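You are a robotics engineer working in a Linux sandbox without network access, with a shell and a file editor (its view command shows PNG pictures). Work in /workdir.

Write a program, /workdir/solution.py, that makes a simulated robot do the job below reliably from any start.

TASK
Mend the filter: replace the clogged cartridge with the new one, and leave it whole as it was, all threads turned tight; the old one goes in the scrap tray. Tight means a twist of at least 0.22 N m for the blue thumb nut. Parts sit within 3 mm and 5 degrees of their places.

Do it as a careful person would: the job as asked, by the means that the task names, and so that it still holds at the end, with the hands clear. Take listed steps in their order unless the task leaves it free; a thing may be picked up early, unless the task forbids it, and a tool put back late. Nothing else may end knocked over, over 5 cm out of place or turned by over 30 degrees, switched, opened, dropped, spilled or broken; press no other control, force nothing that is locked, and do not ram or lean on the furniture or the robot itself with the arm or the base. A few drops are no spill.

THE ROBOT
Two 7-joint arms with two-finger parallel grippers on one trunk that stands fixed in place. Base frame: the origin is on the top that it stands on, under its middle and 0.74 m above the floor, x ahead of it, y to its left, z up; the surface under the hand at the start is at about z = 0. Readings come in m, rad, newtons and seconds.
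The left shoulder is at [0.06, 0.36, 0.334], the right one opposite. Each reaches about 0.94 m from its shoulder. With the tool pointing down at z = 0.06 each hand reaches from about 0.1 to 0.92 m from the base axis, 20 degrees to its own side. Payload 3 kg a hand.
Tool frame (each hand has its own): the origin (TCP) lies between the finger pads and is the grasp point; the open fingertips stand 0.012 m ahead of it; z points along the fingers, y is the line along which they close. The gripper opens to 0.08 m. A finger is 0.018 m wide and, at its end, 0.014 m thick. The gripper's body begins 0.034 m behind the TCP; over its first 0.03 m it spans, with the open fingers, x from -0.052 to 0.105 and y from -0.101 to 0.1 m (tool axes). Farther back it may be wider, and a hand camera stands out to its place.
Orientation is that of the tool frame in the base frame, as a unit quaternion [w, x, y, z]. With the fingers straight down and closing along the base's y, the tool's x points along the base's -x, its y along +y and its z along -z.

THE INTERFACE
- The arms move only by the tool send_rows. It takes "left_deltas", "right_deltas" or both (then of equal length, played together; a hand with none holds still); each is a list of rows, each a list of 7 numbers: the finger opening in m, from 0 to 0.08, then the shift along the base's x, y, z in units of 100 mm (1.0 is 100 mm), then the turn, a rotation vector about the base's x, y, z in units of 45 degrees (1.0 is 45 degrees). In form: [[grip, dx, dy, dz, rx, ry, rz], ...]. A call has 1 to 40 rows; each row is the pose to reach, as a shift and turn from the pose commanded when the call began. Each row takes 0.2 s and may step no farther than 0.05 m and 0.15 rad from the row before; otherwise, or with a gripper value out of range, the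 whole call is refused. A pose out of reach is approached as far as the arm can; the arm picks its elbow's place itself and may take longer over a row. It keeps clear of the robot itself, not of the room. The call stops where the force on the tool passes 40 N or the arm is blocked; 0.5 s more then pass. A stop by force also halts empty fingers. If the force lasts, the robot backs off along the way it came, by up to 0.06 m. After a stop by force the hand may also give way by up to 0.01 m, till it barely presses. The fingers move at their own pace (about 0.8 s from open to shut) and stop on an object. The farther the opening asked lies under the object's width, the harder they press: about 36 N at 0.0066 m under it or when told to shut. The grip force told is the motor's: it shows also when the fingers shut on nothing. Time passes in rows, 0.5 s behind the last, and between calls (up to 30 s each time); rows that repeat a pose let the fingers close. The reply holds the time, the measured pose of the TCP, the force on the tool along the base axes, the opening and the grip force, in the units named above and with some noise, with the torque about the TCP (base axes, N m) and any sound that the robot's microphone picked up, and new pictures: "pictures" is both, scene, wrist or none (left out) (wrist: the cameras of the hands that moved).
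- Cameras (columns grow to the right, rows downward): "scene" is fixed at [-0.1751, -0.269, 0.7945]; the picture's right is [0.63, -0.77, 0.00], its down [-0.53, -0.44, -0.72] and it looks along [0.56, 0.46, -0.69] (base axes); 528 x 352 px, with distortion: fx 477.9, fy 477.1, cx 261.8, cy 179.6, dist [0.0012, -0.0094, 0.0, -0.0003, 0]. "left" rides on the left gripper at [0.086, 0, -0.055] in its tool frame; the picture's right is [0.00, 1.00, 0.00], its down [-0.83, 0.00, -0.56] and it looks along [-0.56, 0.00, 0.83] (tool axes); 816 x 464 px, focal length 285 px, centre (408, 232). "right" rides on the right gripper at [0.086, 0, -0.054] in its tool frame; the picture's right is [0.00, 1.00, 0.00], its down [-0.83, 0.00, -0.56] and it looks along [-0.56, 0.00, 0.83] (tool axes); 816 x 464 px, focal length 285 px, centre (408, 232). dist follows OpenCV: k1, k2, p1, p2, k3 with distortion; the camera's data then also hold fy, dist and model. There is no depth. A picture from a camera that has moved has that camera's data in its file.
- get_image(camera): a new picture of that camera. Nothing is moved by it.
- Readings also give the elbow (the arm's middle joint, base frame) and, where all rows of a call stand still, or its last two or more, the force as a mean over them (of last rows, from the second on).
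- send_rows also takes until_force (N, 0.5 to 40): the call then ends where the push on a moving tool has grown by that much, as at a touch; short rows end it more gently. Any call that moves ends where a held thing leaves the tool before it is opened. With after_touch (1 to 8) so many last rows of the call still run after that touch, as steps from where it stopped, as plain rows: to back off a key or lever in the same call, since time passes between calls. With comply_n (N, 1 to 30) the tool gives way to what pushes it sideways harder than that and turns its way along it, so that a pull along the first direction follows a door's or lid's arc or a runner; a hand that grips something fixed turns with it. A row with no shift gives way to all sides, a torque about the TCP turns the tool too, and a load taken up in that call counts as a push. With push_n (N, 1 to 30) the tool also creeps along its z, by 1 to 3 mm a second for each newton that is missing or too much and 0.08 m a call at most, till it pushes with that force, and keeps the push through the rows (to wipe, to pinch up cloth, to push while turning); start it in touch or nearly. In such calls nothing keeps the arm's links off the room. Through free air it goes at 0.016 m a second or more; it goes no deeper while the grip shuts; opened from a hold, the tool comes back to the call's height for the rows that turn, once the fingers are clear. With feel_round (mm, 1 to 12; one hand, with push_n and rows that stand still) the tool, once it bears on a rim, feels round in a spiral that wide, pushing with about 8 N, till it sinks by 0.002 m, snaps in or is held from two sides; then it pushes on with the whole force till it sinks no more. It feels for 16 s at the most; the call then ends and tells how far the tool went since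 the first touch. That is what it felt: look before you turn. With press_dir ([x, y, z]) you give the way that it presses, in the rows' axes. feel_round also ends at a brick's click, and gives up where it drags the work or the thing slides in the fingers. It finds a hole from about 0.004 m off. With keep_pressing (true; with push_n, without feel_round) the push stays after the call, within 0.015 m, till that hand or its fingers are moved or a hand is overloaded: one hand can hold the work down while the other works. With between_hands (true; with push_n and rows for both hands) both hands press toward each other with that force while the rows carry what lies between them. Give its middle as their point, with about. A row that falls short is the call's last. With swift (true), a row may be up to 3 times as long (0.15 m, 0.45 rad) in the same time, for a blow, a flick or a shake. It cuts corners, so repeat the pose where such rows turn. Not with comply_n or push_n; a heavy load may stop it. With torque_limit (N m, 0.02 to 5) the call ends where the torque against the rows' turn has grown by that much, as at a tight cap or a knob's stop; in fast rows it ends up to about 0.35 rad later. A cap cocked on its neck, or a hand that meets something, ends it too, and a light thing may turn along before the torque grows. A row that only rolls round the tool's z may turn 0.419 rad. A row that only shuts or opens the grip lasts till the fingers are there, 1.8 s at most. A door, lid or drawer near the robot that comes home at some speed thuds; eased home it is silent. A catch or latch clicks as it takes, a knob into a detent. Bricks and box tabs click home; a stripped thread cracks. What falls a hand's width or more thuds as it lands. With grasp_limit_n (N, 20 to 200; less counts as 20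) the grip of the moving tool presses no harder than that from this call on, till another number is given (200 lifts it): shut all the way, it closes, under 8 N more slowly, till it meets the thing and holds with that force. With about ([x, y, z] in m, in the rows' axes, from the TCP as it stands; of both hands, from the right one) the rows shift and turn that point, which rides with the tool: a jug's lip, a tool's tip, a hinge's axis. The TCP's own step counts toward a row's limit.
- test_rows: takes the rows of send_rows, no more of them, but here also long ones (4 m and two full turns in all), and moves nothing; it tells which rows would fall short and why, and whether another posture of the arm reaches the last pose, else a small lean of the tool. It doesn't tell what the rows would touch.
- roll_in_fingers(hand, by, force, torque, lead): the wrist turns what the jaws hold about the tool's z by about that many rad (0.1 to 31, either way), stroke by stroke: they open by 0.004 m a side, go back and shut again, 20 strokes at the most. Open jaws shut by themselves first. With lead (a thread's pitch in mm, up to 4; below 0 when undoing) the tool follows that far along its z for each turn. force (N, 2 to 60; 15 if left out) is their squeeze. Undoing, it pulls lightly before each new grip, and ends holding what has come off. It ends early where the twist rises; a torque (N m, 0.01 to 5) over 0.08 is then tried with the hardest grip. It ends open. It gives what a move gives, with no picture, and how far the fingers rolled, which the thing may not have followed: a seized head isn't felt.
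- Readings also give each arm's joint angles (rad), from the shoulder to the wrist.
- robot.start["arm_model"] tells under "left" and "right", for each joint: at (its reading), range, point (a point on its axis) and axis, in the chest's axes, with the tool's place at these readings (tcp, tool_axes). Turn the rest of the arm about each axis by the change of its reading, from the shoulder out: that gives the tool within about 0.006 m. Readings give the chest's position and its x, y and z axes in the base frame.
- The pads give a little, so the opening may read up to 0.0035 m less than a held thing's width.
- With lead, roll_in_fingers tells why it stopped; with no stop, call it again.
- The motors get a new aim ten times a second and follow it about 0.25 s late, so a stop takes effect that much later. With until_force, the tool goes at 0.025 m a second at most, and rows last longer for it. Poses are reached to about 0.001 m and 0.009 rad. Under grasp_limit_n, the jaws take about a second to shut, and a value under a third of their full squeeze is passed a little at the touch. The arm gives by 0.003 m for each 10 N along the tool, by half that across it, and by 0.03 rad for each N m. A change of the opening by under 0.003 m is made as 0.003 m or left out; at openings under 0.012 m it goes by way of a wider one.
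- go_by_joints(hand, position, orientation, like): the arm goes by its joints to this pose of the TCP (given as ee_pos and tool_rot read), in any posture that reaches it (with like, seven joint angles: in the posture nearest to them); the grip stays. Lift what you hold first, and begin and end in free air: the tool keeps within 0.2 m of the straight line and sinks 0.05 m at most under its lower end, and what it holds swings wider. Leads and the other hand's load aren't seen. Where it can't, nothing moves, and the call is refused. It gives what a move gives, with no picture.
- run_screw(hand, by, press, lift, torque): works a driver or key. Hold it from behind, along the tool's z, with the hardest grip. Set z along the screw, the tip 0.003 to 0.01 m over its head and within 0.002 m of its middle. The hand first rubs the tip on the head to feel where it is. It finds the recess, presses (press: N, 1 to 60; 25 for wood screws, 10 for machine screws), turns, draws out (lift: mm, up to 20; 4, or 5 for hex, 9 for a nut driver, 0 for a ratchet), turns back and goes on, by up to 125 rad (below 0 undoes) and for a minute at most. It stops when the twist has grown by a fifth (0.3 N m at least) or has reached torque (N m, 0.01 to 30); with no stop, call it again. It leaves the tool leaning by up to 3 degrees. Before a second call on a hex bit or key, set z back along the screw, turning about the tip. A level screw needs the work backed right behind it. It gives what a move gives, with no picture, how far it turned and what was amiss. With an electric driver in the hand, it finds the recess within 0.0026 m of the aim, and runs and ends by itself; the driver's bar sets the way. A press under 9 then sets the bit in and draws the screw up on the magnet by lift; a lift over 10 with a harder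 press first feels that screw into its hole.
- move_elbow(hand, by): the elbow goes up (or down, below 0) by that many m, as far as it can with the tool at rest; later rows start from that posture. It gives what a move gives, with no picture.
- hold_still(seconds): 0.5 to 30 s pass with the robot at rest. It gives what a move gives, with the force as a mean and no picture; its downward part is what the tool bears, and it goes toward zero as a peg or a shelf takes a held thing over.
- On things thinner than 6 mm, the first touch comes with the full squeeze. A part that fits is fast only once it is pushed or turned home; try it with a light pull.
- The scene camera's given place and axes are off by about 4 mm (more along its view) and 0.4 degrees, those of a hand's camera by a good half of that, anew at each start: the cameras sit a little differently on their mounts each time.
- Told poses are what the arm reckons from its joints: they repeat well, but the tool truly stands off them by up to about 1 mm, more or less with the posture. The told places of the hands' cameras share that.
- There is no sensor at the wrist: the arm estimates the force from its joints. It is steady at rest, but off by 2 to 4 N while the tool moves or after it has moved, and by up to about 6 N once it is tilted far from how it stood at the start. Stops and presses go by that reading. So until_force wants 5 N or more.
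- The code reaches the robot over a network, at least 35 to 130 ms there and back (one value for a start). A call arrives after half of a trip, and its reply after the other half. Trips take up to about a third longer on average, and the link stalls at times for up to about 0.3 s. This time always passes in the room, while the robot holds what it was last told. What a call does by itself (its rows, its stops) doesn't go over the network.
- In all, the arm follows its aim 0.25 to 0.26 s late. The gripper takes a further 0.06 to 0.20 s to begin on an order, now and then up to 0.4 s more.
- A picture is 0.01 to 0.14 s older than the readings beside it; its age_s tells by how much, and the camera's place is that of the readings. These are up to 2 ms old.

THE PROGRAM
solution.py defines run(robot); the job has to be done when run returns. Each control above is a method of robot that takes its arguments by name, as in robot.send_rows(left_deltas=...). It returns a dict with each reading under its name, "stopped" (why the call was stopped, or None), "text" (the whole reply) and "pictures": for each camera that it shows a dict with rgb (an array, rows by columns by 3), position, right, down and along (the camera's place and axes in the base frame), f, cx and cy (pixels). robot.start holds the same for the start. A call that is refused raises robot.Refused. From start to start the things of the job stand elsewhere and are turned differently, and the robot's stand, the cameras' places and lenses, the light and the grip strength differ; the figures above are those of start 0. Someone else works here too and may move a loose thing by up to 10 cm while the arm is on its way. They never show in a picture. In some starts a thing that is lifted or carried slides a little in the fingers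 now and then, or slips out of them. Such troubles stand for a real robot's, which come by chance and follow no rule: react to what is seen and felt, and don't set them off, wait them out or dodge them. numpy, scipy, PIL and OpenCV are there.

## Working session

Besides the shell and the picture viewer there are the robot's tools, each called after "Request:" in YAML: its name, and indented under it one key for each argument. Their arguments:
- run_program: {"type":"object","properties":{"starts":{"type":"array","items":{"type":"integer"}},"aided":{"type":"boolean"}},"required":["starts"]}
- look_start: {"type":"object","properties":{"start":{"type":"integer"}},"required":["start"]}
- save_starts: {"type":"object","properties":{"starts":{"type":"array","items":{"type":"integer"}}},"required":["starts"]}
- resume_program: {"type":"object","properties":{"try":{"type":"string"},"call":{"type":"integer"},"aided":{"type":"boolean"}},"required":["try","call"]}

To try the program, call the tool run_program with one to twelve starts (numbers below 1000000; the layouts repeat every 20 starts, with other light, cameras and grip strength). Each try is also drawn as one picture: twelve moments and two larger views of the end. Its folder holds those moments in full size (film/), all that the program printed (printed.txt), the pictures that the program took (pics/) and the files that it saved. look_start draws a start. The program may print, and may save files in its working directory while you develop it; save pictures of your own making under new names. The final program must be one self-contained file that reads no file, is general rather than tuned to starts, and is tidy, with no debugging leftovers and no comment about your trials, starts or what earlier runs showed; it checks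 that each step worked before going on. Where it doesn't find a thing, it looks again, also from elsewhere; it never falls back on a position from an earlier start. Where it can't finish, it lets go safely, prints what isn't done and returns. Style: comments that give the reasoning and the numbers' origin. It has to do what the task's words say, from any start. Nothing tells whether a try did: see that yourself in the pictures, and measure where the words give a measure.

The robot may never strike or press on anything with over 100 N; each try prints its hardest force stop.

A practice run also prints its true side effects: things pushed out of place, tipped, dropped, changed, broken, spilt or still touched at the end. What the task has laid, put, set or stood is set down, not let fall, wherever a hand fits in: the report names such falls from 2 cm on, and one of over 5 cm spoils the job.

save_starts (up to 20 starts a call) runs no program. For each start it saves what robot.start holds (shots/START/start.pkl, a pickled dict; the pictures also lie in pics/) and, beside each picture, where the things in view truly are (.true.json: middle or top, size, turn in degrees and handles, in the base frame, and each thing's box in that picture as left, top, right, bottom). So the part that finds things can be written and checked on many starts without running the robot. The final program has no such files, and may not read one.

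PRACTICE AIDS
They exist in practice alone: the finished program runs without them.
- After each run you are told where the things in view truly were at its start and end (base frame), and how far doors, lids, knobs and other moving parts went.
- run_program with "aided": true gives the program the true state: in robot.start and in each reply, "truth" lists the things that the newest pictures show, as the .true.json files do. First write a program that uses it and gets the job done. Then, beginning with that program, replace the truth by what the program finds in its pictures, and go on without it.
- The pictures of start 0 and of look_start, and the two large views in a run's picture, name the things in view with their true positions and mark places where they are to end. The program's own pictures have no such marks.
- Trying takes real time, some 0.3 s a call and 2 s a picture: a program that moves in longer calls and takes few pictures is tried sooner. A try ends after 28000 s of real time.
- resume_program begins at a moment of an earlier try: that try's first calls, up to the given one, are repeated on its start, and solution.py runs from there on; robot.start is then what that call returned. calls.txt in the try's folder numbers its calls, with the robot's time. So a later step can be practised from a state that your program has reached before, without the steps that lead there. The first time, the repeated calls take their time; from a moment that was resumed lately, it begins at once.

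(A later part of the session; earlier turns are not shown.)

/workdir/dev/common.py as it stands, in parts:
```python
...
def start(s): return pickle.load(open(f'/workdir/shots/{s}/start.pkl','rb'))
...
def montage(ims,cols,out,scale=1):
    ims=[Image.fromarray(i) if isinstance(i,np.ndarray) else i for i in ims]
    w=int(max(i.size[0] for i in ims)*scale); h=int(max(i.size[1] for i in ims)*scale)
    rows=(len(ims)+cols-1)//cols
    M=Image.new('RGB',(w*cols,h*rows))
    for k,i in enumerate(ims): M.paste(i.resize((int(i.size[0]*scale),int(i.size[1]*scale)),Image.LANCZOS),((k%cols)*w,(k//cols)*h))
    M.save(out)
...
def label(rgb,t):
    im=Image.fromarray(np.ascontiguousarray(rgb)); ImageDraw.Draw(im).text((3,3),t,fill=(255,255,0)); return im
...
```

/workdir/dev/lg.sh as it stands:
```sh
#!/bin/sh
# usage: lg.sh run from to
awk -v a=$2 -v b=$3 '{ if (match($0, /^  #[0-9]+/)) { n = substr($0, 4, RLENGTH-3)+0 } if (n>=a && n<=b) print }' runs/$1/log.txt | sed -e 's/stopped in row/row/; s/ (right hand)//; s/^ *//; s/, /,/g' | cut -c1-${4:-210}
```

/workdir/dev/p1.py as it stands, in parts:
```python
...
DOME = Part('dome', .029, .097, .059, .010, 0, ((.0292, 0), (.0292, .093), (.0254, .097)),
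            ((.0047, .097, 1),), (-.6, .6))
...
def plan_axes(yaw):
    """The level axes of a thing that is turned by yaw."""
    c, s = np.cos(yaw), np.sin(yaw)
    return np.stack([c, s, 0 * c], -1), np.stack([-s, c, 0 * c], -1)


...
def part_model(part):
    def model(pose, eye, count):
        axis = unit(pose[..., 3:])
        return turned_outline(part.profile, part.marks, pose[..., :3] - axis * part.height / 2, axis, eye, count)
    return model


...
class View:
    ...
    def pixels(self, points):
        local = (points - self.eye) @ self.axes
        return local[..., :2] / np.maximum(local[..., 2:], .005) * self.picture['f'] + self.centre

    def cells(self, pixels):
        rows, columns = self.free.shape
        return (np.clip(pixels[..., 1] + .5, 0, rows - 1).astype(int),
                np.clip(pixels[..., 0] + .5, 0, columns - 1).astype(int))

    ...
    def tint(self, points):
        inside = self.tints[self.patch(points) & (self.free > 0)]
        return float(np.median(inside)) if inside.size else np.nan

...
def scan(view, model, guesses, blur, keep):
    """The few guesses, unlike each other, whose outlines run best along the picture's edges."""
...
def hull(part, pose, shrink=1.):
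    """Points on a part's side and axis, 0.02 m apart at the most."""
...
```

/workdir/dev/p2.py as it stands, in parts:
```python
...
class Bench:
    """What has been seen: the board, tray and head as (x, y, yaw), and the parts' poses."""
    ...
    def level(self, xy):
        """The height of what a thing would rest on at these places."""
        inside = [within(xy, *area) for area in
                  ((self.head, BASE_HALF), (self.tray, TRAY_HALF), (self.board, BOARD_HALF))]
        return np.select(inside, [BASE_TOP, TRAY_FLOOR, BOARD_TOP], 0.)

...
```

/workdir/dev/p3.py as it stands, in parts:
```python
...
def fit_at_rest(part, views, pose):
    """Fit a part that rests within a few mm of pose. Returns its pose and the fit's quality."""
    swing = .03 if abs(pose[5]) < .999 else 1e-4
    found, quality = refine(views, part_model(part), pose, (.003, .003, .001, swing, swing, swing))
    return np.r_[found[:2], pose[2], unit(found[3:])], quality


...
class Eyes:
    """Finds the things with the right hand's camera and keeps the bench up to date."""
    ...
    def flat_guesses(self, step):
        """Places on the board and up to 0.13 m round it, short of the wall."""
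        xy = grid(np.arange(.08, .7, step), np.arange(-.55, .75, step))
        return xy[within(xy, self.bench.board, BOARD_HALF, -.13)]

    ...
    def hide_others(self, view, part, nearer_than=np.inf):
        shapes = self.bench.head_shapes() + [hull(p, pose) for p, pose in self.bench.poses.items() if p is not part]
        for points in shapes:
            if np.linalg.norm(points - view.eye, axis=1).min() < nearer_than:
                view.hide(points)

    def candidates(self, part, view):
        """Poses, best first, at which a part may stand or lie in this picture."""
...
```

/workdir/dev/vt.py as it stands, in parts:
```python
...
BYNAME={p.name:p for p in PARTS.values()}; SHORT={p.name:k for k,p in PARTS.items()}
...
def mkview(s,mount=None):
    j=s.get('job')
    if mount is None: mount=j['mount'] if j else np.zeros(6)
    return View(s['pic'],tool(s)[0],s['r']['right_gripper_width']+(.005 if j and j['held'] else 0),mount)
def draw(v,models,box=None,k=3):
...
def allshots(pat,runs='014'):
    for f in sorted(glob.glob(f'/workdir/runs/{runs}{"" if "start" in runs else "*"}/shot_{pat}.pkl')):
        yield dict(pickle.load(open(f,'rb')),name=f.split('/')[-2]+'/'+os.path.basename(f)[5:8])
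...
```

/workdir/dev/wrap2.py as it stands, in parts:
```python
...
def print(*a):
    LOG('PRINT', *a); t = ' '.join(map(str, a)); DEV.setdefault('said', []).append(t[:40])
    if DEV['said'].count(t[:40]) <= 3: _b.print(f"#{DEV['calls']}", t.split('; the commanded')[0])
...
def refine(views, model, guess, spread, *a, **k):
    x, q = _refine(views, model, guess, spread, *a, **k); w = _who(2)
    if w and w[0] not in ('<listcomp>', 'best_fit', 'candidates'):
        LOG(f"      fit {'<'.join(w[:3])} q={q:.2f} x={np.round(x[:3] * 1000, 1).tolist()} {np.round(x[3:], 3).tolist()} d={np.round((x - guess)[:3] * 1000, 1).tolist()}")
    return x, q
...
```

```bash
cd /workdir && sh dev/lg.sh 017_start10 30 175 250 | grep -v 'jaws<\|^#[0-9]* shot [0-9]* [a-z_<]*$' | sed -e 's/F=\[[^]]*\] Tz=[^ ]* //; s/out of reach,approached as far as the arm can://; s/ t=[0-9/]*//' | grep -v 'fit_at_rest<track\|travel<look_at<look' | cut -c1-200
```

```text
#31 r go<travel<look_at<confirm p=[379.8,-152.8,209.7] w=0.0792 q4=2.75 q7=-1.01
#33 r go<travel<look_at<confirm p=[359.0,-230.0,209.7] w=0.0792 q4=2.91 q7=-1.04
#35 r go<travel<look_at<confirm p=[400.9,-75.4,209.4] w=0.0792 q4=2.55 q7=-3.15
fit confirm<search<find_missing q=0.10 x=[380.4,-159.2,41.3] [0.162,0.905,-0.294] d=[0.2,-6.1,3.2]
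fit fit_at_rest<confirm<search q=0.08 x=[380.2,-159.2,38.2] [0.168,0.986,0.009] d=[-0.1,-0.0,0.2]
fit confirm<search<find_missing q=0.07 x=[379.8,-160.1,32.0] [-0.179,-0.938,0.23] d=[-0.3,-7.0,-6.1]
fit fit_at_rest<confirm<search q=0.06 x=[380.1,-159.1,38.1] [-0.184,-0.983,-0.005] d=[0.3,0.9,0.1]
#40 r go<travel<look_at<confirm p=[261.4,249.3,209.7] w=0.0792 q4=1.83 q7=0.93
#42 r go<travel<look_at<confirm p=[261.5,249.3,210.0] w=0.0792 q4=1.82 q7=-0.67
#44 r go<travel<look_at<confirm p=[239.2,249.4,210.0] w=0.0792 q4=1.85 q7=-0.07 right hand  row 6 (row 6: the arm would meet the other arm; short by 0.004 m and 0.105 r
PRINT Looking from where the hand got to: the arm fell short.
#46 r go<travel<look_at<confirm p=[342.0,250.3,209.7] w=0.0792 q4=1.67 q7=-1.72
fit confirm<search<find_missing q=0.09 x=[262.5,253.1,30.1] [0.992,0.049,-0.028] d=[0.8,3.5,-7.6]
fit fit_at_rest<confirm<search q=0.08 x=[262.8,254.3,38.0] [0.999,0.05,-0.01] d=[0.2,1.2,0.0]
fit confirm<search<find_missing q=0.09 x=[262.5,248.9,41.0] [-0.999,-0.007,-0.012] d=[0.7,-0.7,3.2]
fit fit_at_rest<confirm<search q=0.08 x=[262.4,248.2,38.3] [-1.0,-0.009,-0.007] d=[-0.1,-0.7,0.3]
#48 r go<travel<look_at<confirm p=[261.6,260.0,210.5] w=0.0792 q4=1.78 q7=0.91
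#50 r go<travel<look_at<confirm p=[261.6,259.5,209.8] w=0.0792 q4=1.77 q7=-0.68
#52 r go<travel<look_at<confirm p=[240.0,259.0,209.4] w=0.0792 q4=1.81 q7=-0.13 right hand  row 6 (row 6: the arm would meet the other arm; short by 0.006 m and 0.157 
PRINT Looking from where the hand got to: the arm fell short.
#54 r go<travel<look_at<confirm p=[342.6,260.8,210.3] w=0.0792 q4=1.62 q7=-1.72
fit confirm<search<find_missing q=0.13 x=[261.0,265.5,20.8] [0.983,0.048,-0.097] d=[-0.7,5.9,-16.9]
fit fit_at_rest<confirm<search q=0.06 x=[262.0,266.9,38.0] [1.0,0.019,-0.005] d=[1.0,1.4,0.0]
fit confirm<search<find_missing q=0.07 x=[262.7,262.4,33.8] [-0.999,-0.003,-0.021] d=[1.0,2.9,-4.0]
fit fit_at_rest<confirm<search q=0.07 x=[262.4,262.4,38.1] [-1.0,-0.006,-0.011] d=[-0.3,-0.0,0.1]
#59 r go<travel<look_at<confirm p=[545.8,-277.8,210.3] w=0.0792 q4=2.40 q7=0.81
#61 r go<travel<look_at<confirm p=[545.5,-277.5,211.1] w=0.0792 q4=2.40 q7=-0.88
#63 r go<travel<look_at<confirm p=[545.1,-357.6,210.8] w=0.0792 q4=2.42 q7=-1.45
#65 r go<travel<look_at<confirm p=[545.1,-197.6,210.5] w=0.0792 q4=2.33 q7=0.36
fit confirm<search<find_missing q=0.30 x=[568.6,-277.4,24.4] [0.051,0.993,-0.079] d=[-0.6,0.7,-4.2]
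fit fit_at_rest<confirm<search q=0.24 x=[567.5,-278.3,28.4] [0.053,0.993,-0.064] d=[-1.1,-0.9,-0.6]
fit confirm<search<find_missing q=0.25 x=[568.7,-277.3,24.0] [-0.048,-0.994,0.065] d=[-0.5,0.7,-4.7]
fit fit_at_rest<confirm<search q=0.25 x=[567.7,-275.7,28.2] [-0.029,-0.999,0.002] d=[-1.0,1.6,-0.8]
#67 r go<travel<look_at<confirm p=[545.0,-278.5,210.9] w=0.0792 q4=2.40 q7=0.80
#69 r go<travel<look_at<confirm p=[545.1,-278.0,210.7] w=0.0792 q4=2.40 q7=-0.88
#71 r go<travel<look_at<confirm p=[544.9,-357.9,211.0] w=0.0792 q4=2.42 q7=-1.44
#73 r go<travel<look_at<confirm p=[545.2,-198.8,210.7] w=0.0792 q4=2.33 q7=0.35
fit confirm<search<find_missing q=0.29 x=[568.5,-277.2,23.8] [0.052,0.991,-0.089] d=[-4.7,1.5,-2.4]
fit fit_at_rest<confirm<search q=0.23 x=[567.3,-275.9,28.3] [0.042,0.998,-0.019] d=[-1.2,1.3,-0.7]
fit confirm<search<find_missing q=0.24 x=[568.8,-277.6,22.3] [-0.049,-0.992,0.085] d=[-4.3,1.1,-3.9]
fit fit_at_rest<confirm<search q=0.23 x=[567.3,-275.7,28.4] [-0.034,-0.999,0.007] d=[-1.5,1.9,-0.6]
#79 r go<travel<look_at<confirm p=[545.4,-110.2,210.9] w=0.0792 q4=2.20 q7=0.59
#81 r go<travel<look_at<confirm p=[545.2,-110.2,211.0] w=0.0792 q4=2.21 q7=0.59
#83 r go<travel<look_at<confirm p=[545.6,-189.6,210.4] w=0.0792 q4=2.32 q7=0.39
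#85 r go<travel<look_at<confirm p=[545.3,-29.6,210.7] w=0.0792 q4=2.05 q7=0.77
fit confirm<search<find_missing q=0.19 x=[613.3,-106.1,26.1] [-0.022,0.98,0.097] d=[-3.2,4.1,-1.9]
fit fit_at_rest<confirm<search q=0.18 x=[611.8,-106.4,28.5] [-0.016,0.997,0.044] d=[-1.4,-0.3,-0.5]
fit confirm<search<find_missing q=0.22 x=[610.5,-107.2,32.2] [0.063,-0.943,-0.182] d=[-6.0,3.0,4.2]
fit fit_at_rest<confirm<search q=0.23 x=[611.2,-108.2,29.0] [0.105,-0.992,-0.063] d=[0.7,-1.0,-0.0]
#87 r go<travel<look_at<confirm p=[409.4,-86.2,211.0] w=0.0792 q4=2.55 q7=0.68
#89 r go<travel<look_at<confirm p=[409.5,-86.0,210.6] w=0.0792 q4=2.55 q7=-0.97
#91 r go<travel<look_at<confirm p=[486.8,-106.8,211.0] w=0.0792 q4=2.39 q7=-2.34
#93 r go<travel<look_at<confirm p=[406.4,-86.1,210.3] w=0.0792 q4=2.56 q7=-0.68
#94 r go<travel<look_at<confirm p=[331.8,-65.8,210.7] w=0.0792 q4=2.68 q7=0.80
fit confirm<search<find_missing q=0.39 x=[409.2,-84.4,38.3] [-0.966,0.258,-0.002] d=[0.3,2.5,2.4]
fit fit_at_rest<confirm<search q=0.39 x=[409.2,-84.4,38.3] [-0.966,0.258,-0.002] d=[0.0,-0.0,0.3]
fit confirm<search<find_missing q=0.54 x=[413.4,-85.5,38.9] [0.966,-0.259,0.009] d=[4.5,1.3,3.0]
fit fit_at_rest<confirm<search q=0.54 x=[413.4,-85.5,38.8] [0.966,-0.259,0.008] d=[-0.0,0.0,0.8]
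fit fit_at_rest<right_way_round<confirm q=0.39 x=[411.5,-85.2,38.8] [-0.965,0.246,0.06] d=[-1.8,0.3,0.8]
fit evidence<right_way_round<confirm q=0.05 x=[413.4,-85.5,38.0] [0.966,-0.259,0.008] d=[-0.0,-0.0,0.0]
fit evidence<right_way_round<confirm q=0.01 x=[411.6,-85.2,38.0] [-0.967,0.247,0.06] d=[0.0,-0.0,0.0]
#96 r go<travel<look_at<pick p=[414.6,-85.4,210.9] w=0.0792 q4=2.54 q7=0.73
#98 r go<rise<rise_clear<travel p=[413.2,-84.5,218.5] w=0.0792 q4=2.53 q7=0.72
#99 r go<travel<pick<bring_within_grip p=[450.2,-94.5,219.4] w=0.0792 q4=2.29 q7=0.31
#101 r go<lower<pick<bring_within_grip p=[449.4,-94.7,79.7] w=0.0792 q4=2.31 q7=0.28
#103 r go<lower<pick<bring_within_grip p=[450.1,-94.2,39.4] w=0.0792 q4=2.29 q7=0.27
#106 r go<rise<pick<bring_within_grip p=[449.9,-94.4,49.5] w=0.057 q4=2.30 q7=0.28 || dome=[0.413,-0.085,0.048] tilt 90 yaw -104.0
#107 r go<rise<rise_clear<pick p=[449.7,-94.2,218.8] w=0.057 q4=2.29 q7=0.32 || dome=[0.413,-0.085,0.217] tilt 90 yaw -104.0
#108 r go<rise<rise_clear<travel p=[449.3,-94.6,275.4] w=0.057 q4=2.24 q7=0.34 || dome=[0.413,-0.085,0.274] tilt 90 yaw -104.0
#109 r go<travel<set_down<bring_within_grip p=[413.2,-92.9,275.8] w=0.057 q4=2.48 q7=0.59 || dome=[0.381,-0.088,0.256] tilt 61 yaw -103.0
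#110 r go<travel<set_down<bring_within_grip p=[413.0,-93.2,275.3] w=0.0567 q4=2.49 q7=-1.06 || dome=[0.413,-0.126,0.254] tilt 60 yaw -4.0
#111 r go<travel<set_down<bring_within_grip p=[376.2,-91.0,275.9] w=0.0567 q4=2.80 q7=-2.27 || dome=[0.377,-0.089,0.237] tilt 1 yaw -9.0
best check_hold<set_down<bring_within_grip q=0.41 x=[0.2,0.7,-0.0] [-0.004] d=[0.2,0.7,-0.0]
best check_hold<set_down<bring_within_grip q=0.47 x=[1.0,-0.0,-0.1] [0.0] d=[1.0,-0.0,-0.1]
best check_hold<set_down<bring_within_grip q=0.50 x=[0.2,0.3,-0.2] [-0.035] d=[0.2,0.3,-0.2]
#113 r go<travel<set_down<bring_within_grip p=[376.1,-91.2,276.3] w=0.0567 q4=2.80 q7=-2.27
#114 r touch_down<set_down<bring_within_grip<put_on p=[376.7,-91.2,107.9] w=0.0567 q4=2.70 q7=-2.84 || dome=[0.377,-0.089,0.07] tilt 1 yaw -9.0
#115 r touch_down<set_down<bring_within_grip<put_on p=[377.0,-91.3,96.3] w=0.0567 q4=2.68 q7=-2.88 row 8: the force on the tool changed by as much as was asked || dome=[0.377,-0.09,0.058] tilt 1 yaw -
#117 r go<rise<rise_clear<travel p=[376.3,-91.9,263.4] w=0.0798 q4=2.80 q7=-2.31
fit fit_at_rest<right_way_round<look_over q=0.55 x=[376.7,-89.1,57.1] [0.0,0.0,-1.0] d=[-1.4,0.7,-0.4]
fit evidence<right_way_round<look_over q=0.73 x=[377.9,-89.9,57.4] [-0.001,-0.0,1.0] d=[-0.2,-0.0,-0.1]
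#122 r go<travel<look_at<pick p=[378.3,-89.3,209.4] w=0.0798 q4=2.63 q7=0.20
#124 r go<travel<pick<put_on p=[378.4,-89.2,201.4] w=0.0798 q4=2.63 q7=0.20
#126 r go<lower<pick<put_on p=[378.4,-88.4,136.1] w=0.0798 q4=2.67 q7=0.46
#128 r go<lower<pick<put_on p=[378.1,-88.8,95.7] w=0.0798 q4=2.65 q7=0.73
#131 r go<rise<pick<put_on p=[378.3,-89.3,105.7] w=0.0573 q4=2.66 q7=0.67 || dome=[0.378,-0.09,0.067] tilt 0 yaw -10.0
#132 r go<rise<rise_clear<pick p=[378.1,-88.8,274.0] w=0.0075 q4=2.55 q7=0.12 heard: thud row 9: the held thing left the tool || dome=[0.378,-0.087,0.058] tilt 0 yaw -20.0
PRINT Setback: the fingers are empty.
#134 r go<travel<look_at<take_stock p=[326.1,50.7,260.4] w=0.0801 q4=2.35 q7=0.75
fit find_flat<find_head<take_stock q=0.65 x=[326.0,50.6,-32.6] [] d=[-0.3,0.1,-2.8]
#136 r go<travel<look_at<take_stock p=[367.8,266.3,260.2] w=0.0801 q4=1.48 q7=0.79
fit find_flat<find_tray<take_stock q=0.59 x=[371.1,266.4,13.1] [] d=[3.8,-0.2,5.3]
fit fit_at_rest<right_way_round<look_over q=0.54 x=[478.2,-43.4,17.3] [0.0,0.0,-1.0] d=[1.9,0.1,0.3]
fit evidence<right_way_round<look_over q=0.00 x=[478.2,-43.4,17.0] [0.0,0.0,-1.0] d=[0.0,0.0,0.0]
#144 r go<travel<look_at<confirm p=[380.5,-86.9,210.0] w=0.0801 q4=2.60 q7=0.36
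#146 r go<travel<look_at<confirm p=[380.2,-87.4,209.6] w=0.0801 q4=2.62 q7=-1.14
fit confirm<search<find_missing q=0.56 x=[379.3,-87.1,57.4] [-0.033,0.005,0.999] d=[-0.5,-0.2,1.8]
fit fit_at_rest<confirm<search q=0.62 x=[377.8,-86.8,57.3] [0.0,0.0,1.0] d=[-1.5,0.3,-0.2]
fit confirm<search<find_missing q=0.66 x=[377.9,-86.9,53.6] [0.001,-0.0,-0.999] d=[-2.0,0.1,-2.0]
fit fit_at_rest<confirm<search q=0.64 x=[377.7,-87.0,54.5] [0.0,-0.0,-1.0] d=[-0.2,-0.1,-3.0]
fit fit_at_rest<right_way_round<confirm q=0.62 x=[377.8,-86.8,57.3] [-0.0,0.0,1.0] d=[0.1,0.2,-0.2]
fit evidence<right_way_round<confirm q=0.79 x=[377.6,-86.8,57.5] [-0.001,0.0,1.0] d=[-0.2,-0.1,0.0]
#148 r go<travel<look_at<pick p=[378.5,-87.0,210.2] w=0.0801 q4=2.61 q7=0.07
#150 r go<travel<pick<put_on p=[378.4,-86.8,201.0] w=0.0801 q4=2.62 q7=0.08
#152 r go<lower<pick<put_on p=[377.6,-87.3,136.0] w=0.0801 q4=2.67 q7=0.25
#154 r go<lower<pick<put_on p=[378.6,-86.9,95.5] w=0.0801 q4=2.63 q7=0.01
#157 r go<rise<pick<put_on p=[377.9,-86.4,106.0] w=0.0567 q4=2.64 q7=0.06 || dome=[0.377,-0.087,0.068] tilt 0 yaw -20.0
#158 r go<rise<rise_clear<pick p=[377.4,-86.6,275.7] w=0.0567 q4=2.54 q7=0.07 || dome=[0.377,-0.087,0.238] tilt 0 yaw -20.0
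#159 r go<travel<thread_on<put_on p=[327.3,50.5,275.7] w=0.0567 q4=2.32 q7=0.60 || dome=[0.327,0.05,0.238] tilt 0 yaw -35.0
best check_hold<thread_on<put_on q=0.41 x=[-0.8,0.0,0.0] [0.001] d=[-0.8,0.0,0.0]
best check_hold<thread_on<put_on q=0.41 x=[-0.9,-0.1,0.0] [0.001] d=[-0.9,-0.1,0.0]
best check_hold<thread_on<put_on q=0.41 x=[-0.9,-0.0,0.0] [0.002] d=[-18.9,-2.0,0.0]
fit thread_on<put_on q=0.66 x=[326.2,50.6,-31.9] [] d=[0.2,-0.0,0.7]
#161 r go<thread_on<put_on p=[327.1,50.8,271.6] w=0.0567 q4=2.32 q7=0.60 || dome=[0.327,0.051,0.233] tilt 0 yaw -35.0
#162 r go<lower<lower_exactly<thread_on p=[327.3,50.3,180.5] w=0.0567 q4=2.39 q7=0.57 || dome=[0.327,0.05,0.142] tilt 0 yaw -35.0
#163 r go<lower_exactly<thread_on<put_on p=[327.4,50.6,176.8] w=0.0567 q4=2.40 q7=0.56 || dome=[0.327,0.05,0.139] tilt 0 yaw -35.0
#164 r go<lower_exactly<thread_on<put_on p=[327.4,50.5,172.2] w=0.0567 q4=2.40 q7=0.56 || dome=[0.327,0.05,0.134] tilt 0 yaw -35.0
#165 r sink<thread_on<put_on p=[327.6,50.3,145.8] w=0.0567 q4=2.40 q7=0.51 row 21: the force on the tool changed by as much as was asked || dome=[0.327,0.05,0.108] tilt 0 yaw -35.0
#167 r go<rise<rise_clear<travel p=[327.3,50.1,201.0] w=0.0798 q4=2.39 q7=0.60
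#168 r go<travel<look_at<inspect p=[326.1,50.6,214.7] w=0.0798 q4=2.38 q7=0.61
fit find_flat<find_head<inspect q=0.53 x=[326.4,50.6,-31.7] [] d=[0.2,-0.0,0.2]
best on_rod<inspect<finish q=0.49 x=[326.6,50.4,108.2] [0.0,-0.0,1.0] d=[0.2,-0.2,0.7]
#170 r go<travel<look_at<pick p=[476.5,-43.3,209.9] w=0.0798 q4=2.27 q7=0.52
#172 r go<travel<pick<put_on p=[476.9,-43.4,201.0] w=0.0798 q4=2.27 q7=0.50
#174 r go<lower<pick<put_on p=[476.7,-42.9,63.3] w=0.0579 q4=2.23 q7=0.29
```

```bash
cd /workdir && sh dev/lg.sh 018_start9 195 265 330 | grep -v 'jaws<\|^#[0-9]* shot [0-9]* [a-z_<]*$' | sed -e 's/ Tz=[^ ]* / /; s/out of reach,approached as far as the arm can://; s/ t=[0-9/]*//' | cut -c1-270
```

```text
#195 r go<peck<thread_on<put_on p=[319.1,73.4,150.3] F=[-0.5,-0.7,-0.6] w=0.057 q4=2.38 q7=1.07
#196 r sink<peck<thread_on<put_on p=[319.6,73.6,145.5] F=[-0.6,-1.3,-0.1] w=0.057 q4=2.38 q7=1.07 row 6: the force on the tool changed by as much as was asked || dome=[0.319,0.073,0.108] tilt 0 yaw -79.0
#198 r go<rise<rise_clear<travel p=[319.5,72.7,200.8] F=[-0.2,0.0,-0.8] w=0.08 q4=2.37 q7=1.04
#199 r go<travel<look_at<inspect p=[321.0,73.7,215.1] F=[-1.2,-0.2,0.1] w=0.08 q4=2.34 q7=1.03
fit find_flat<find_head<inspect q=0.56 x=[319.8,73.7,204.2] [] d=[-0.8,-0.6,1.1]
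best on_rod<inspect<finish q=0.50 x=[319.5,73.5,107.9] [-0.001,0.0,1.0] d=[-0.2,-0.1,0.4]
#201 r go<travel<look_at<pick p=[336.9,-95.7,209.6] F=[0.2,-0.1,-0.5] w=0.08 q4=2.75 q7=-0.53
fit fit_at_rest<track<sight q=0.69 x=[336.4,-95.5,17.2] [0.0,0.0,-1.0] d=[-0.3,0.4,0.2]
#203 r go<travel<pick<bring_within_grip p=[336.6,-95.5,201.3] F=[-1.3,-1.1,0.8] w=0.08 q4=2.75 q7=-0.54
#205 r go<lower<pick<bring_within_grip p=[337.0,-95.6,63.3] F=[-1.3,0.4,-0.3] w=0.0579 q4=2.76 q7=-0.57 || nut=[0.358,-0.165,0.017] tilt 180 yaw -145.0
fit fit_at_rest<track<sight q=0.04 x=[337.5,-96.9,16.9] [0.0,0.0,-1.0] d=[1.1,-1.4,-0.1]
PRINT Setback: the thumb nut is no longer where it was.
#207 r go<rise<rise_clear<travel p=[336.0,-95.9,200.7] F=[0.2,1.5,-0.6] w=0.0579 q4=2.76 q7=-0.53
#208 r go<travel<look_at<take_stock p=[320.0,73.6,259.7] F=[0.0,-0.1,1.5] w=0.08 q4=2.31 q7=1.02
fit find_flat<find_head<take_stock q=0.57 x=[320.0,73.8,206.3] [] d=[0.2,0.2,2.1]
#210 r go<travel<look_at<take_stock p=[362.6,283.2,259.4] F=[-1.3,-0.7,-0.9] w=0.08 q4=1.44 q7=1.21
fit find_flat<find_tray<take_stock q=0.61 x=[361.4,283.8,51.4] [] d=[-1.4,0.5,-8.8]
#212 r go<travel<look_at<look_over p=[336.3,-95.4,209.9] F=[-0.3,-0.9,-0.3] w=0.08 q4=2.75 q7=0.74
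fit fit_at_rest<track<look_over q=0.03 x=[335.2,-95.0,16.9] [0.0,0.0,-1.0] d=[-1.2,0.4,-0.1]
#214 r go<travel<look_at<look_over p=[361.5,286.2,209.6] F=[-1.4,-0.6,0.0] w=0.08 q4=1.47 q7=1.22
fit fit_at_rest<track<look_over q=0.69 x=[361.1,286.1,51.2] [-0.0,0.0,1.0] d=[-0.0,0.1,-0.8]
#216 r go<travel<look_at<lookouts p=[335.9,-95.4,259.7] F=[-1.2,0.3,0.3] w=0.08 q4=2.69 q7=0.73
#218 r go<travel<look_at<confirm p=[360.1,-164.6,209.8] F=[-1.6,0.8,0.6] w=0.08 q4=2.82 q7=0.80
#220 r go<travel<look_at<confirm p=[360.1,-164.6,209.9] F=[-1.3,-0.1,-0.3] w=0.08 q4=2.82 q7=-0.77
fit confirm<search<find_missing q=0.75 x=[359.0,-164.3,17.2] [0.054,0.033,-0.997] d=[-1.0,0.4,1.8]
fit fit_at_rest<confirm<search q=0.74 x=[359.0,-164.3,17.4] [0.0,0.0,-1.0] d=[-0.1,-0.0,0.4]
fit confirm<search<find_missing q=0.68 x=[359.6,-164.1,12.3] [-0.14,-0.017,0.983] d=[-0.5,0.6,-3.2]
fit fit_at_rest<confirm<search q=0.60 x=[358.8,-164.4,16.4] [-0.0,-0.0,1.0] d=[-0.7,-0.3,-0.6]
fit fit_at_rest<right_way_round<confirm q=0.60 x=[358.8,-164.4,16.4] [-0.0,-0.0,1.0] d=[-0.1,-0.1,-0.6]
fit evidence<right_way_round<confirm q=0.60 x=[358.9,-164.3,17.1] [-0.0,-0.0,-1.0] d=[-0.1,0.0,0.1]
#222 r go<travel<look_at<pick p=[359.0,-164.4,209.5] F=[-1.2,-0.8,0.2] w=0.08 q4=2.82 q7=0.59
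fit fit_at_rest<track<sight q=0.76 x=[358.9,-164.3,17.1] [0.0,0.0,-1.0] d=[-0.1,-0.0,0.1]
#224 r go<travel<pick<bring_within_grip p=[359.2,-164.2,201.0] F=[-2.0,0.0,0.4] w=0.08 q4=2.83 q7=0.59
#226 r go<lower<pick<bring_within_grip p=[359.1,-164.2,62.7] F=[-1.0,0.4,0.3] w=0.0579 q4=2.84 q7=0.58
fit fit_at_rest<track<sight q=0.69 x=[358.4,-164.3,17.8] [0.0,0.0,-1.0] d=[-0.5,-0.0,0.8]
#228 r go<lower<pick<bring_within_grip p=[359.1,-164.3,22.4] F=[-0.1,-0.4,-0.6] w=0.0579 q4=2.80 q7=0.58
fit fit_at_rest<track<sight q=0.61 x=[357.8,-164.8,17.7] [0.0,0.0,-1.0] d=[-1.1,-0.5,0.7]
#231 r go<rise<pick<bring_within_grip p=[359.0,-164.4,33.0] F=[0.0,-0.7,-1.1] w=0.0346 q4=2.81 q7=0.58 || nut=[0.358,-0.165,0.027] tilt 180 yaw -145.0
#232 r go<rise<rise_clear<pick p=[358.6,-164.6,202.4] F=[-1.0,-1.0,-1.0] w=0.0346 q4=2.83 q7=0.60 || nut=[0.358,-0.165,0.197] tilt 180 yaw -145.0
#233 r go<travel<turn_over<bring_within_grip p=[380.0,-0.2,329.7] F=[-1.0,0.7,-0.2] w=0.0346 q4=2.29 q7=0.82 || nut=[0.379,0.0,0.324] tilt 180 yaw -145.0
best check_hold<turn_over<bring_within_grip q=0.61 x=[-0.2,0.2,-0.0] [0.002] d=[-0.2,0.2,-0.0]
best check_hold<turn_over<bring_within_grip q=0.60 x=[-0.2,0.2,-0.0] [0.002] d=[-0.2,0.2,-0.0]
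best check_hold<turn_over<bring_within_grip q=0.61 x=[0.2,0.8,0.1] [0.01] d=[0.2,0.8,0.1]
#235 r go<turn_over<bring_within_grip<put_on p=[380.1,0.5,330.0] F=[1.9,-5.8,2.9] w=0.0346 q4=2.69 q7=-1.03 || nut=[0.379,0.006,0.33] tilt 90 yaw 180.0
#236 l go<turn_over<bring_within_grip<put_on p=[439.7,359.4,330.0] F=[-1.9,-0.4,0.8] w=0.08 q4=2.59 q7=-0.02
#237 l go<turn_over<bring_within_grip<put_on p=[379.3,92.0,329.4] F=[0.9,5.9,-1.1] w=0.0579 q4=2.82 q7=0.63
#238 l go<turn_over<bring_within_grip<put_on p=[379.7,11.7,329.3] F=[-1.2,8.1,-2.6] w=0.0579 q4=2.73 q7=0.60
#241 r go<helper_sets_down<turn_over<bring_within_grip p=[379.5,-100.2,329.8] F=[2.2,-5.7,1.7] w=0.0576 q4=2.82 q7=-0.96
#242 r go<helper_sets_down<turn_over<bring_within_grip p=[360.2,-390.3,320.7] F=[-2.0,1.1,0.1] w=0.0576 q4=2.80 q7=-0.02
#243 l go<helper_sets_down<turn_over<bring_within_grip p=[379.2,12.0,329.8] F=[-1.0,1.6,-0.3] w=0.0346 q4=2.32 q7=0.72 || nut=[0.379,0.012,0.323] tilt 0 yaw 56.0
#244 l go<travel<helper_sets_down<turn_over p=[309.0,-83.9,202.9] F=[-2.0,2.4,1.4] w=0.0346 q4=2.29 q7=2.07 || nut=[0.31,-0.084,0.196] tilt 0 yaw 146.0
#245 l touch_down<helper_sets_down<turn_over<bring_within_grip p=[308.8,-83.9,34.6] F=[-2.5,1.5,-1.1] w=0.0346 q4=2.23 q7=1.84 || nut=[0.31,-0.083,0.028] tilt 0 yaw 146.0
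#246 l touch_down<helper_sets_down<turn_over<bring_within_grip p=[308.5,-84.0,23.9] F=[-2.9,1.2,1.0] w=0.0346 q4=2.22 q7=1.84 row 8 (left hand): the force on the tool changed by as much as was asked || nut=[0.309,-0.083,0.017] tilt 0 yaw 146.0
#248 l go<rise<park_helper<helper_sets_down p=[308.6,-84.1,320.6] F=[-1.5,0.4,1.1] w=0.0576 q4=2.15 q7=2.01
#249 l go<park_helper<helper_sets_down<turn_over p=[313.2,-69.1,320.0] F=[-1.7,1.0,0.0] w=0.0576 q4=2.17 q7=2.07 left hand  row 2 (row 2: the arm would meet the robot's body; short by 0.007 m and 0.07 rad)
PRINT Setback: the arm fell short.
#250 l go<rise<park_helper<take_stock p=[313.3,-69.0,320.0] F=[-1.5,0.8,-0.1] w=0.0576 q4=2.17 q7=2.07
#251 l go<park_helper<take_stock p=[313.3,-69.0,320.0] F=[-1.6,0.7,0.0] w=0.0576 q4=2.17 q7=2.07 left hand  row 1 (row 1: the arm would meet the robot's body; short by 0.012 m and 0.122 rad)
PRINT Setback: the arm fell short.
#252 l go<rise<park_helper<take_stock p=[313.3,-69.0,320.0] F=[-1.6,0.8,0.0] w=0.0576 q4=2.17 q7=2.07
#253 l go<park_helper<take_stock p=[313.3,-69.0,320.0] F=[-1.6,0.7,0.0] w=0.0576 q4=2.17 q7=2.07 left hand  row 1 (row 1: the arm would meet the robot's body; short by 0.012 m and 0.122 rad)
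PRINT Setback: the arm fell short.
#254 l go<rise<park_helper<take_stock p=[313.3,-69.0,320.0] F=[-1.6,0.7,0.0] w=0.0576 q4=2.17 q7=2.07
#255 l go<park_helper<take_stock p=[313.3,-69.0,320.0] F=[-1.6,0.8,0.0] w=0.0576 q4=2.17 q7=2.07 left hand  row 1 (row 1: the arm would meet the robot's body; short by 0.012 m and 0.122 rad)
PRINT Setback: the arm fell short.
#256 l go<rise<park_helper<take_stock p=[313.3,-69.0,320.0] F=[-1.6,0.8,0.0] w=0.0576 q4=2.17 q7=2.07
#257 l go<park_helper<take_stock p=[313.3,-69.0,320.0] F=[-1.6,0.8,0.0] w=0.0576 q4=2.17 q7=2.07 left hand  row 1 (row 1: the arm would meet the robot's body; short by 0.012 m and 0.122 rad)
PRINT Setback: the arm fell short.
#258 l go<rise<park_helper<take_stock p=[313.3,-69.0,320.0] F=[-1.6,0.8,0.0] w=0.0576 q4=2.17 q7=2.07
#259 l go<park_helper<take_stock p=[313.3,-69.0,320.0] F=[-1.6,0.8,0.0] w=0.0576 q4=2.17 q7=2.07 left hand  row 1 (row 1: the arm would meet the robot's body; short by 0.012 m and 0.122 rad)
PRINT Setback: the arm fell short.
#260 l go<rise<park_helper<take_stock p=[313.3,-69.0,320.0] F=[-1.6,0.7,0.0] w=0.0576 q4=2.17 q7=2.07
#261 l go<park_helper<take_stock p=[313.3,-69.0,320.0] F=[-1.6,0.8,0.0] w=0.0576 q4=2.17 q7=2.07 left hand  row 1 (row 1: the arm would meet the robot's body; short by 0.012 m and 0.122 rad)
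PRINT Setback: the arm fell short.
#262 l go<rise<park_helper<take_stock p=[313.3,-69.0,320.0] F=[-1.6,0.7,0.0] w=0.0576 q4=2.17 q7=2.07
#263 l go<park_helper<take_stock p=[313.3,-69.0,320.0] F=[-1.6,0.8,0.0] w=0.0576 q4=2.17 q7=2.07 left hand  row 1 (row 1: the arm would meet the robot's body; short by 0.012 m and 0.122 rad)
PRINT Setback: the arm fell short.
#264 l go<rise<leave p=[313.3,-69.0,320.0] F=[-1.6,0.8,0.1] w=0.0576 q4=2.17 q7=2.07
#265 r go<rise<leave p=[360.2,-389.8,320.0] F=[-1.4,0.9,0.9] w=0.0576 q4=2.80 q7=-0.02
PRINT Not done: fitting the thumb nut
```

```bash
cd /workdir && python - <<'E'
import sys; sys.path.insert(0,'/workdir/dev')
from vt import *
m=start(0)['arm_model']
for side in ('left','right'):
    J=m[side]['joints'] if 'joints' in m[side] else m[side]
    print(side,[(j['range'],np.round(j['axis'],2).tolist()) for j in J][::6])
S=[s for s in allshots('*confirm*','017_start10') if 86<s['call']<96]
print([s['call'] for s in S]); V=[mkview(s) for s in S]
g=np.r_[.4089,-.0869,.0359,.966,-.259,0]
for idx in ((0,1),(2,3),(0,),(1,),(2,),(3,)):
    print(idx,[round(refine([V[i] for i in idx],part_model(DOME),g*[1,1,1,w,w,w],(.005,.005,.004,.1,.1,.1),(9,7,5,3,2,1.5))[1],2) for w in (1,-1)])
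ims=[label(draw(v,[part_model(DOME)(np.r_[.4134,-.0855,.038,.966,-.259,0],v.eye,48)],k=2),s['name']) for v,s in zip(V,S)]
L=[s for s in allshots('*lookouts*','017_start10') if s['call']<88]
for s in L:
    v=mkview(s); t=np.r_[.4134,-.0855,.038,.966,-.259,0]
    c=v.pixels(t[:3]); print(s['call'],c.round(),round(np.linalg.norm(v.eye-t[:3]),2),round(fit_at_rest(DOME,[v],t)[1],2),round(v.tint(hull(DOME,t,.8)),2))
montage(ims,4,'/workdir/dev/a.png')
E
```

```text
Traceback (most recent call last):
  File "<stdin>", line 6, in <module>
TypeError: string indices must be integers, not 'str'
```

View /workdir/dev/a.png

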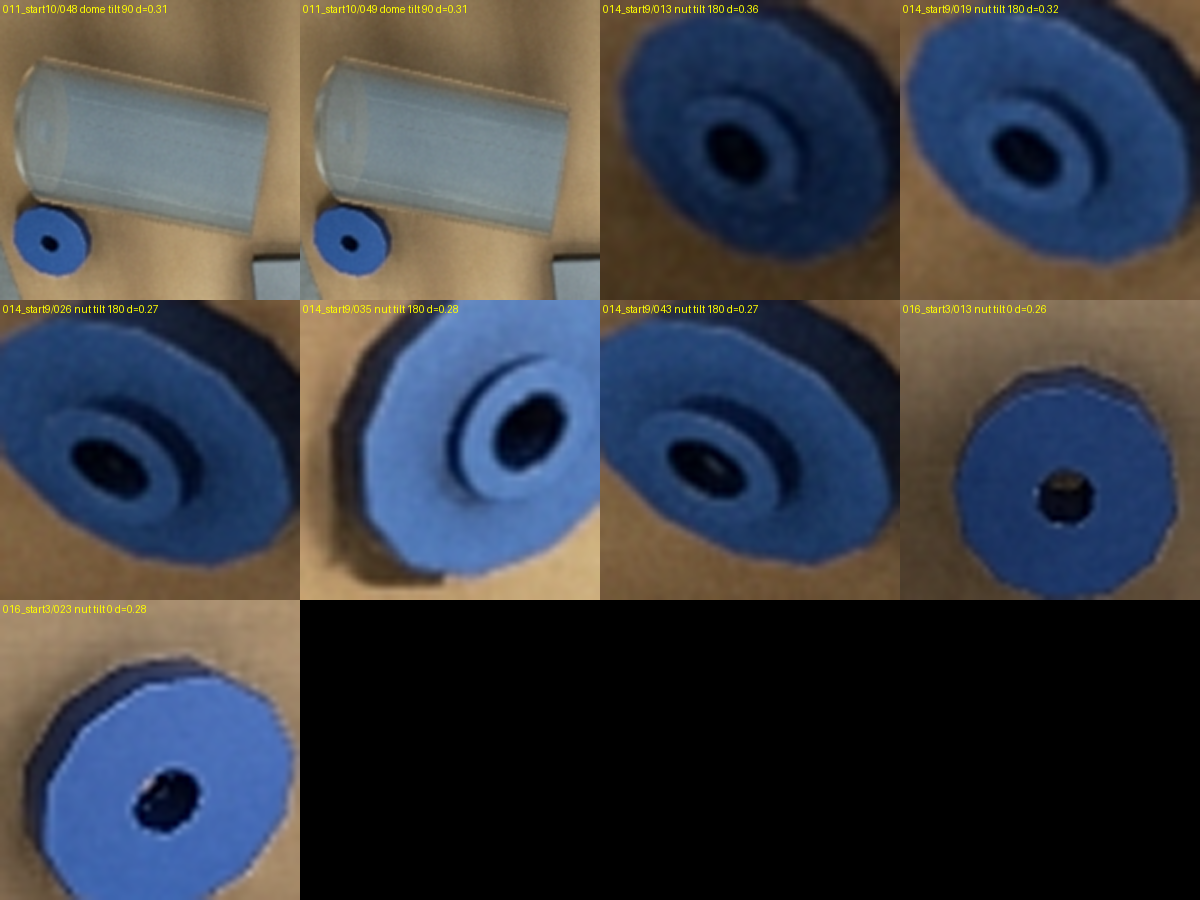

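```bash
cd /workdir && python - <<'E'
import sys; sys.path.insert(0,'/workdir/dev')
from vt import *
m=start(0)['arm_model']
for side in ('left','right'): print(side,str(m[side])[:900])
S=[s for s in allshots('*confirm*','017_start10') if 86<s['call']<96]
print([s['call'] for s in S]); V=[mkview(s) for s in S]
g=np.r_[.4089,-.0869,.0359,.966,-.259,0]
for idx in ((0,1),(2,3),(0,),(1,),(2,),(3,)):
    print(idx,[round(refine([V[i] for i in idx],part_model(DOME),g*[1,1,1,w,w,w],(.005,.005,.004,.1,.1,.1),(9,7,5,3,2,1.5))[1],2) for w in (1,-1)])
ims=[label(draw(v,[part_model(DOME)(np.r_[.4134,-.0855,.038,.966,-.259,0],v.eye,48)],k=2),s['name']) for v,s in zip(V,S)]
L=[s for s in allshots('*lookouts*','017_start10') if s['call']<88]
for s in L:
    v=mkview(s); t=np.r_[.4134,-.0855,.038,.966,-.259,0]
    c=v.pixels(t[:3]); print(s['call'],c.round(),round(np.linalg.norm(v.eye-t[:3]),2),round(fit_at_rest(DOME,[v],t)[1],2),round(v.tint(hull(DOME,t,.8)),2), list(s['job']['poses']))
montage(ims,4,'/workdir/dev/a.png')
E
```

```text
left {'at': [0.12531, -1.14686, -0.32428, 2.86793, -0.2988, 1.40551, 0.03944], 'range': [[-2.86234, 2.86234], [-1.72788, 1.72788], [-2.86234, 2.86234], [0.10472, 3.03687], [-2.86234, 2.86234], [-0.57596, 3.12414], [-3.64774, 2.07694]], 'point': [[0.06, 0.36, 0.0], [0.06, 0.36, 0.0], [-0.2258, 0.396, 0.13], [-0.1906, 0.418, 0.2013], [0.2018, 0.4275, 0.2167], [0.2018, 0.4275, 0.2167], [0.2899, 0.4241, 0.1099]], 'axis': [[0.0, 0.0, -1.0], [0.125, 0.9922, 0.0], [0.9043, -0.1139, -0.4114], [-0.0116, 0.9568, -0.2904], [-0.986, 0.0374, 0.1625], [0.0379, 0.9993, 0.0], [-0.002, 0.0001, 1.0]], 'slides': [False, False, False, False, False, False, False], 'tcp': [0.2901, 0.4241, 0.0099], 'tool_axes': [[-1.0, -0.0016, -0.002], [-0.0016, 1.0, -0.0001], [0.002, -0.0001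, -1.0]]}
right {'at': [0.71332, -0.31835, 0.19059, 2.18323, 0.06178, 1.27217, 0.87633], 'range': [[-2.86234, 2.86234], [-1.72788, 1.72788], [-2.86234, 2.86234], [0.10472, 3.03687], [-2.86234, 2.86234], [-0.57596, 3.12414], [-3.64774, 2.07694]], 'point': [[0.06, -0.36, 0.0], [0.06, -0.36, 0.0], [-0.0148, -0.4247, 0.3002], [0.0331, -0.3626, 0.3255], [0.2796, -0.0587, 0.2911], [0.2796, -0.0587, 0.2911], [0.3359, 0.0089, 0.1841]], 'axis': [[0.0, 0.0, 1.0], [-0.6544, 0.7562, 0.0], [-0.2367, -0.2048, 0.9497], [-0.7786, 0.6248, -0.0593], [0.6117, 0.7343, -0.2945], [-0.7684, 0.64, -0.0003], [0.0001, -0.0005, -1.0]], 'slides': [False, False, False, False, False, False, False], 'tcp': [0.3359, 0.0088, 0.0841], 'tool_axes': [[-1.0, 0.0, -0.0001], [0.0, 1.0, -0.0005], [0.0001, -0.0005, -1.0]]}
[88, 90, 92, 95]
(0, 1) [0.56, 0.37]
(2, 3) [0.53, 0.41]
(0,) [0.59, 0.41]
(1,) [0.56, 0.5]
(2,) [0.54, 0.61]
(3,) [0.61, 0.39]
16 [386. 160.] 0.36 0.45 -0.14 ['new cartridge', 'pressure plate']
22 [387. 160.] 0.36 0.46 -0.14 ['new cartridge', 'pressure plate', 'clogged cartridge']
28 [387. 159.] 0.36 0.44 -0.14 ['new cartridge', 'pressure plate', 'clogged cartridge', 'thumb nut']
39 [205. 120.] 0.42 0.63 -0.12 ['new cartridge', 'pressure plate', 'clogged cartridge', 'thumb nut']
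58 [520. 120.] 0.37 0.47 -0.12 ['new cartridge', 'pressure plate', 'clogged cartridge', 'thumb nut']
76 [32. 48.] 0.51 0.6 -0.09 ['new cartridge', 'pressure plate', 'clogged cartridge', 'thumb nut']
78 [372. 103.] 0.35 0.46 -0.15 ['new cartridge', 'pressure plate', 'clogged cartridge', 'thumb nut']
```

```bash
cd /workdir && cat > dev/d5.py <<'E'
from vt import *
def eyes(s):
    j=s['job']; b=Bench(); b.board,b.tray,b.head=j['board'],j['tray'],j['head']; b.stack=[BYNAME[n] for n in j['stack']]; b.poses={BYNAME[n]:p for n,p in j['poses'].items()}
    e=Eyes.__new__(Eyes); e.bench=b; return e
if __name__=='__main__':
  t=np.r_[.4134,-.0855,.038,.966,-.259,0]
  for s in [s for s in allshots('*lookouts*','017_start10') if 27<s['call']<88]:
    e=eyes(s); v=mkview(s); e.hide_others(v,DOME); model=part_model(DOME)
    for step,da,blur in ((.005,12,1.6),(.005,12,2.5),(.006,7.5,2.2)):
        t0=time.time()
        xy=e.flat_guesses(step); m=np.column_stack([xy,e.bench.level(xy)+DOME.radius]); m=m[v.free[v.cells(v.pixels(m))]>0]; m=m[np.linalg.norm(m-v.eye,axis=1)<.48]
        G=np.vstack([np.hstack([m,np.tile(a,(len(m),1))]) for a in plan_axes(np.radians(np.arange(0,180,da)))[0]])
        out=[]
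        for g in scan(v,model,G,blur,6):
            p,q=refine([v],model,g,(.004,.004,.003,.1,.1,.1)); out.append(f"{np.hypot(*(g-t)[:2])*1000:.0f}:{q:.2f}")
        print(s['call'],step,da,blur,len(G),*out,round(time.time()-t0,1))
E
python dev/d5.py
```

```text
28 0.005 12 1.6 104085 75:0.24 72:0.24 386:0.24 310:0.41 73:0.42 343:0.29 1.1
28 0.005 12 2.5 104085 310:0.41 72:0.24 75:0.24 73:0.42 341:0.24 386:0.24 1.1
28 0.006 7.5 2.2 115656 315:0.30 75:0.24 303:0.33 72:0.44 340:0.40 180:0.61 1.2
39 0.005 12 1.6 103440 320:0.39 370:0.41 387:0.58 396:0.57 378:0.58 369:0.60 1.2
39 0.005 12 2.5 103440 320:0.39 387:0.58 370:0.41 378:0.58 396:0.57 369:0.60 1.2
39 0.006 7.5 2.2 115128 321:0.42 384:0.58 341:0.47 367:0.60 395:0.57 411:0.56 1.3
58 0.005 12 1.6 92820 270:0.53 263:0.53 277:0.49 246:0.56 252:0.53 296:0.23 1.1
58 0.005 12 2.5 92820 270:0.53 263:0.53 277:0.49 249:0.56 296:0.23 3:0.43 1.1
58 0.006 7.5 2.2 103152 271:0.52 263:0.36 250:0.52 293:0.28 4:0.49 243:0.56 1.2
76 0.005 12 1.6 87645 379:0.47 330:0.58 389:0.52 341:0.35 362:0.24 380:0.47 1.1
76 0.005 12 2.5 87645 335:0.59 379:0.56 325:0.52 389:0.52 367:0.35 396:0.64 1.1
76 0.006 7.5 2.2 97056 332:0.51 379:0.49 364:0.39 321:0.49 256:0.29 395:0.64 1.2
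78 0.005 12 1.6 90930 3:0.37 75:0.32 242:0.30 75:0.20 188:0.29 208:0.40 1.1
78 0.005 12 2.5 90930 3:0.37 75:0.32 76:0.32 123:0.26 242:0.30 114:0.26 1.2
78 0.006 7.5 2.2 101784 4:0.42 75:0.27 74:0.28 224:0.33 235:0.53 96:0.09 1.4
```

```bash
cd /workdir && cat > dev/d6.py <<'E'
from d5 import *
ims=[]
for s in [s for s in allshots('*lookouts*','017_start10') if s['call'] in (28,39,58,76)]:
    e=eyes(s); v=mkview(s); C=e.candidates(DOME,v)[:4]
    print(s['call'],[np.round(c,2).tolist() for c in C])
    ims.append(draw(v,[part_model(DOME)(c,v.eye,48) for c in C],box=(0,0,816,464),k=1))
montage(ims,2,'/workdir/dev/a.png')
E
cd dev && python d6.py
```

```text
28 [[0.38, -0.15, 0.04, 0.26, 0.96, -0.07]]
39 [[0.26, 0.25, 0.04, 1.0, 0.01, 0.06], [0.26, 0.26, 0.04, 1.0, 0.01, 0.06], [0.26, 0.27, 0.04, 1.0, 0.01, 0.06], [0.26, 0.28, 0.04, 1.0, 0.01, 0.06]]
58 [[0.57, -0.28, 0.03, 0.12, 0.99, -0.05], [0.57, -0.28, 0.03, 0.12, 0.99, -0.05], [0.59, -0.28, 0.03, 0.12, 0.99, -0.05], [0.6, -0.28, 0.03, 0.12, 0.99, -0.05]]
76 []
```

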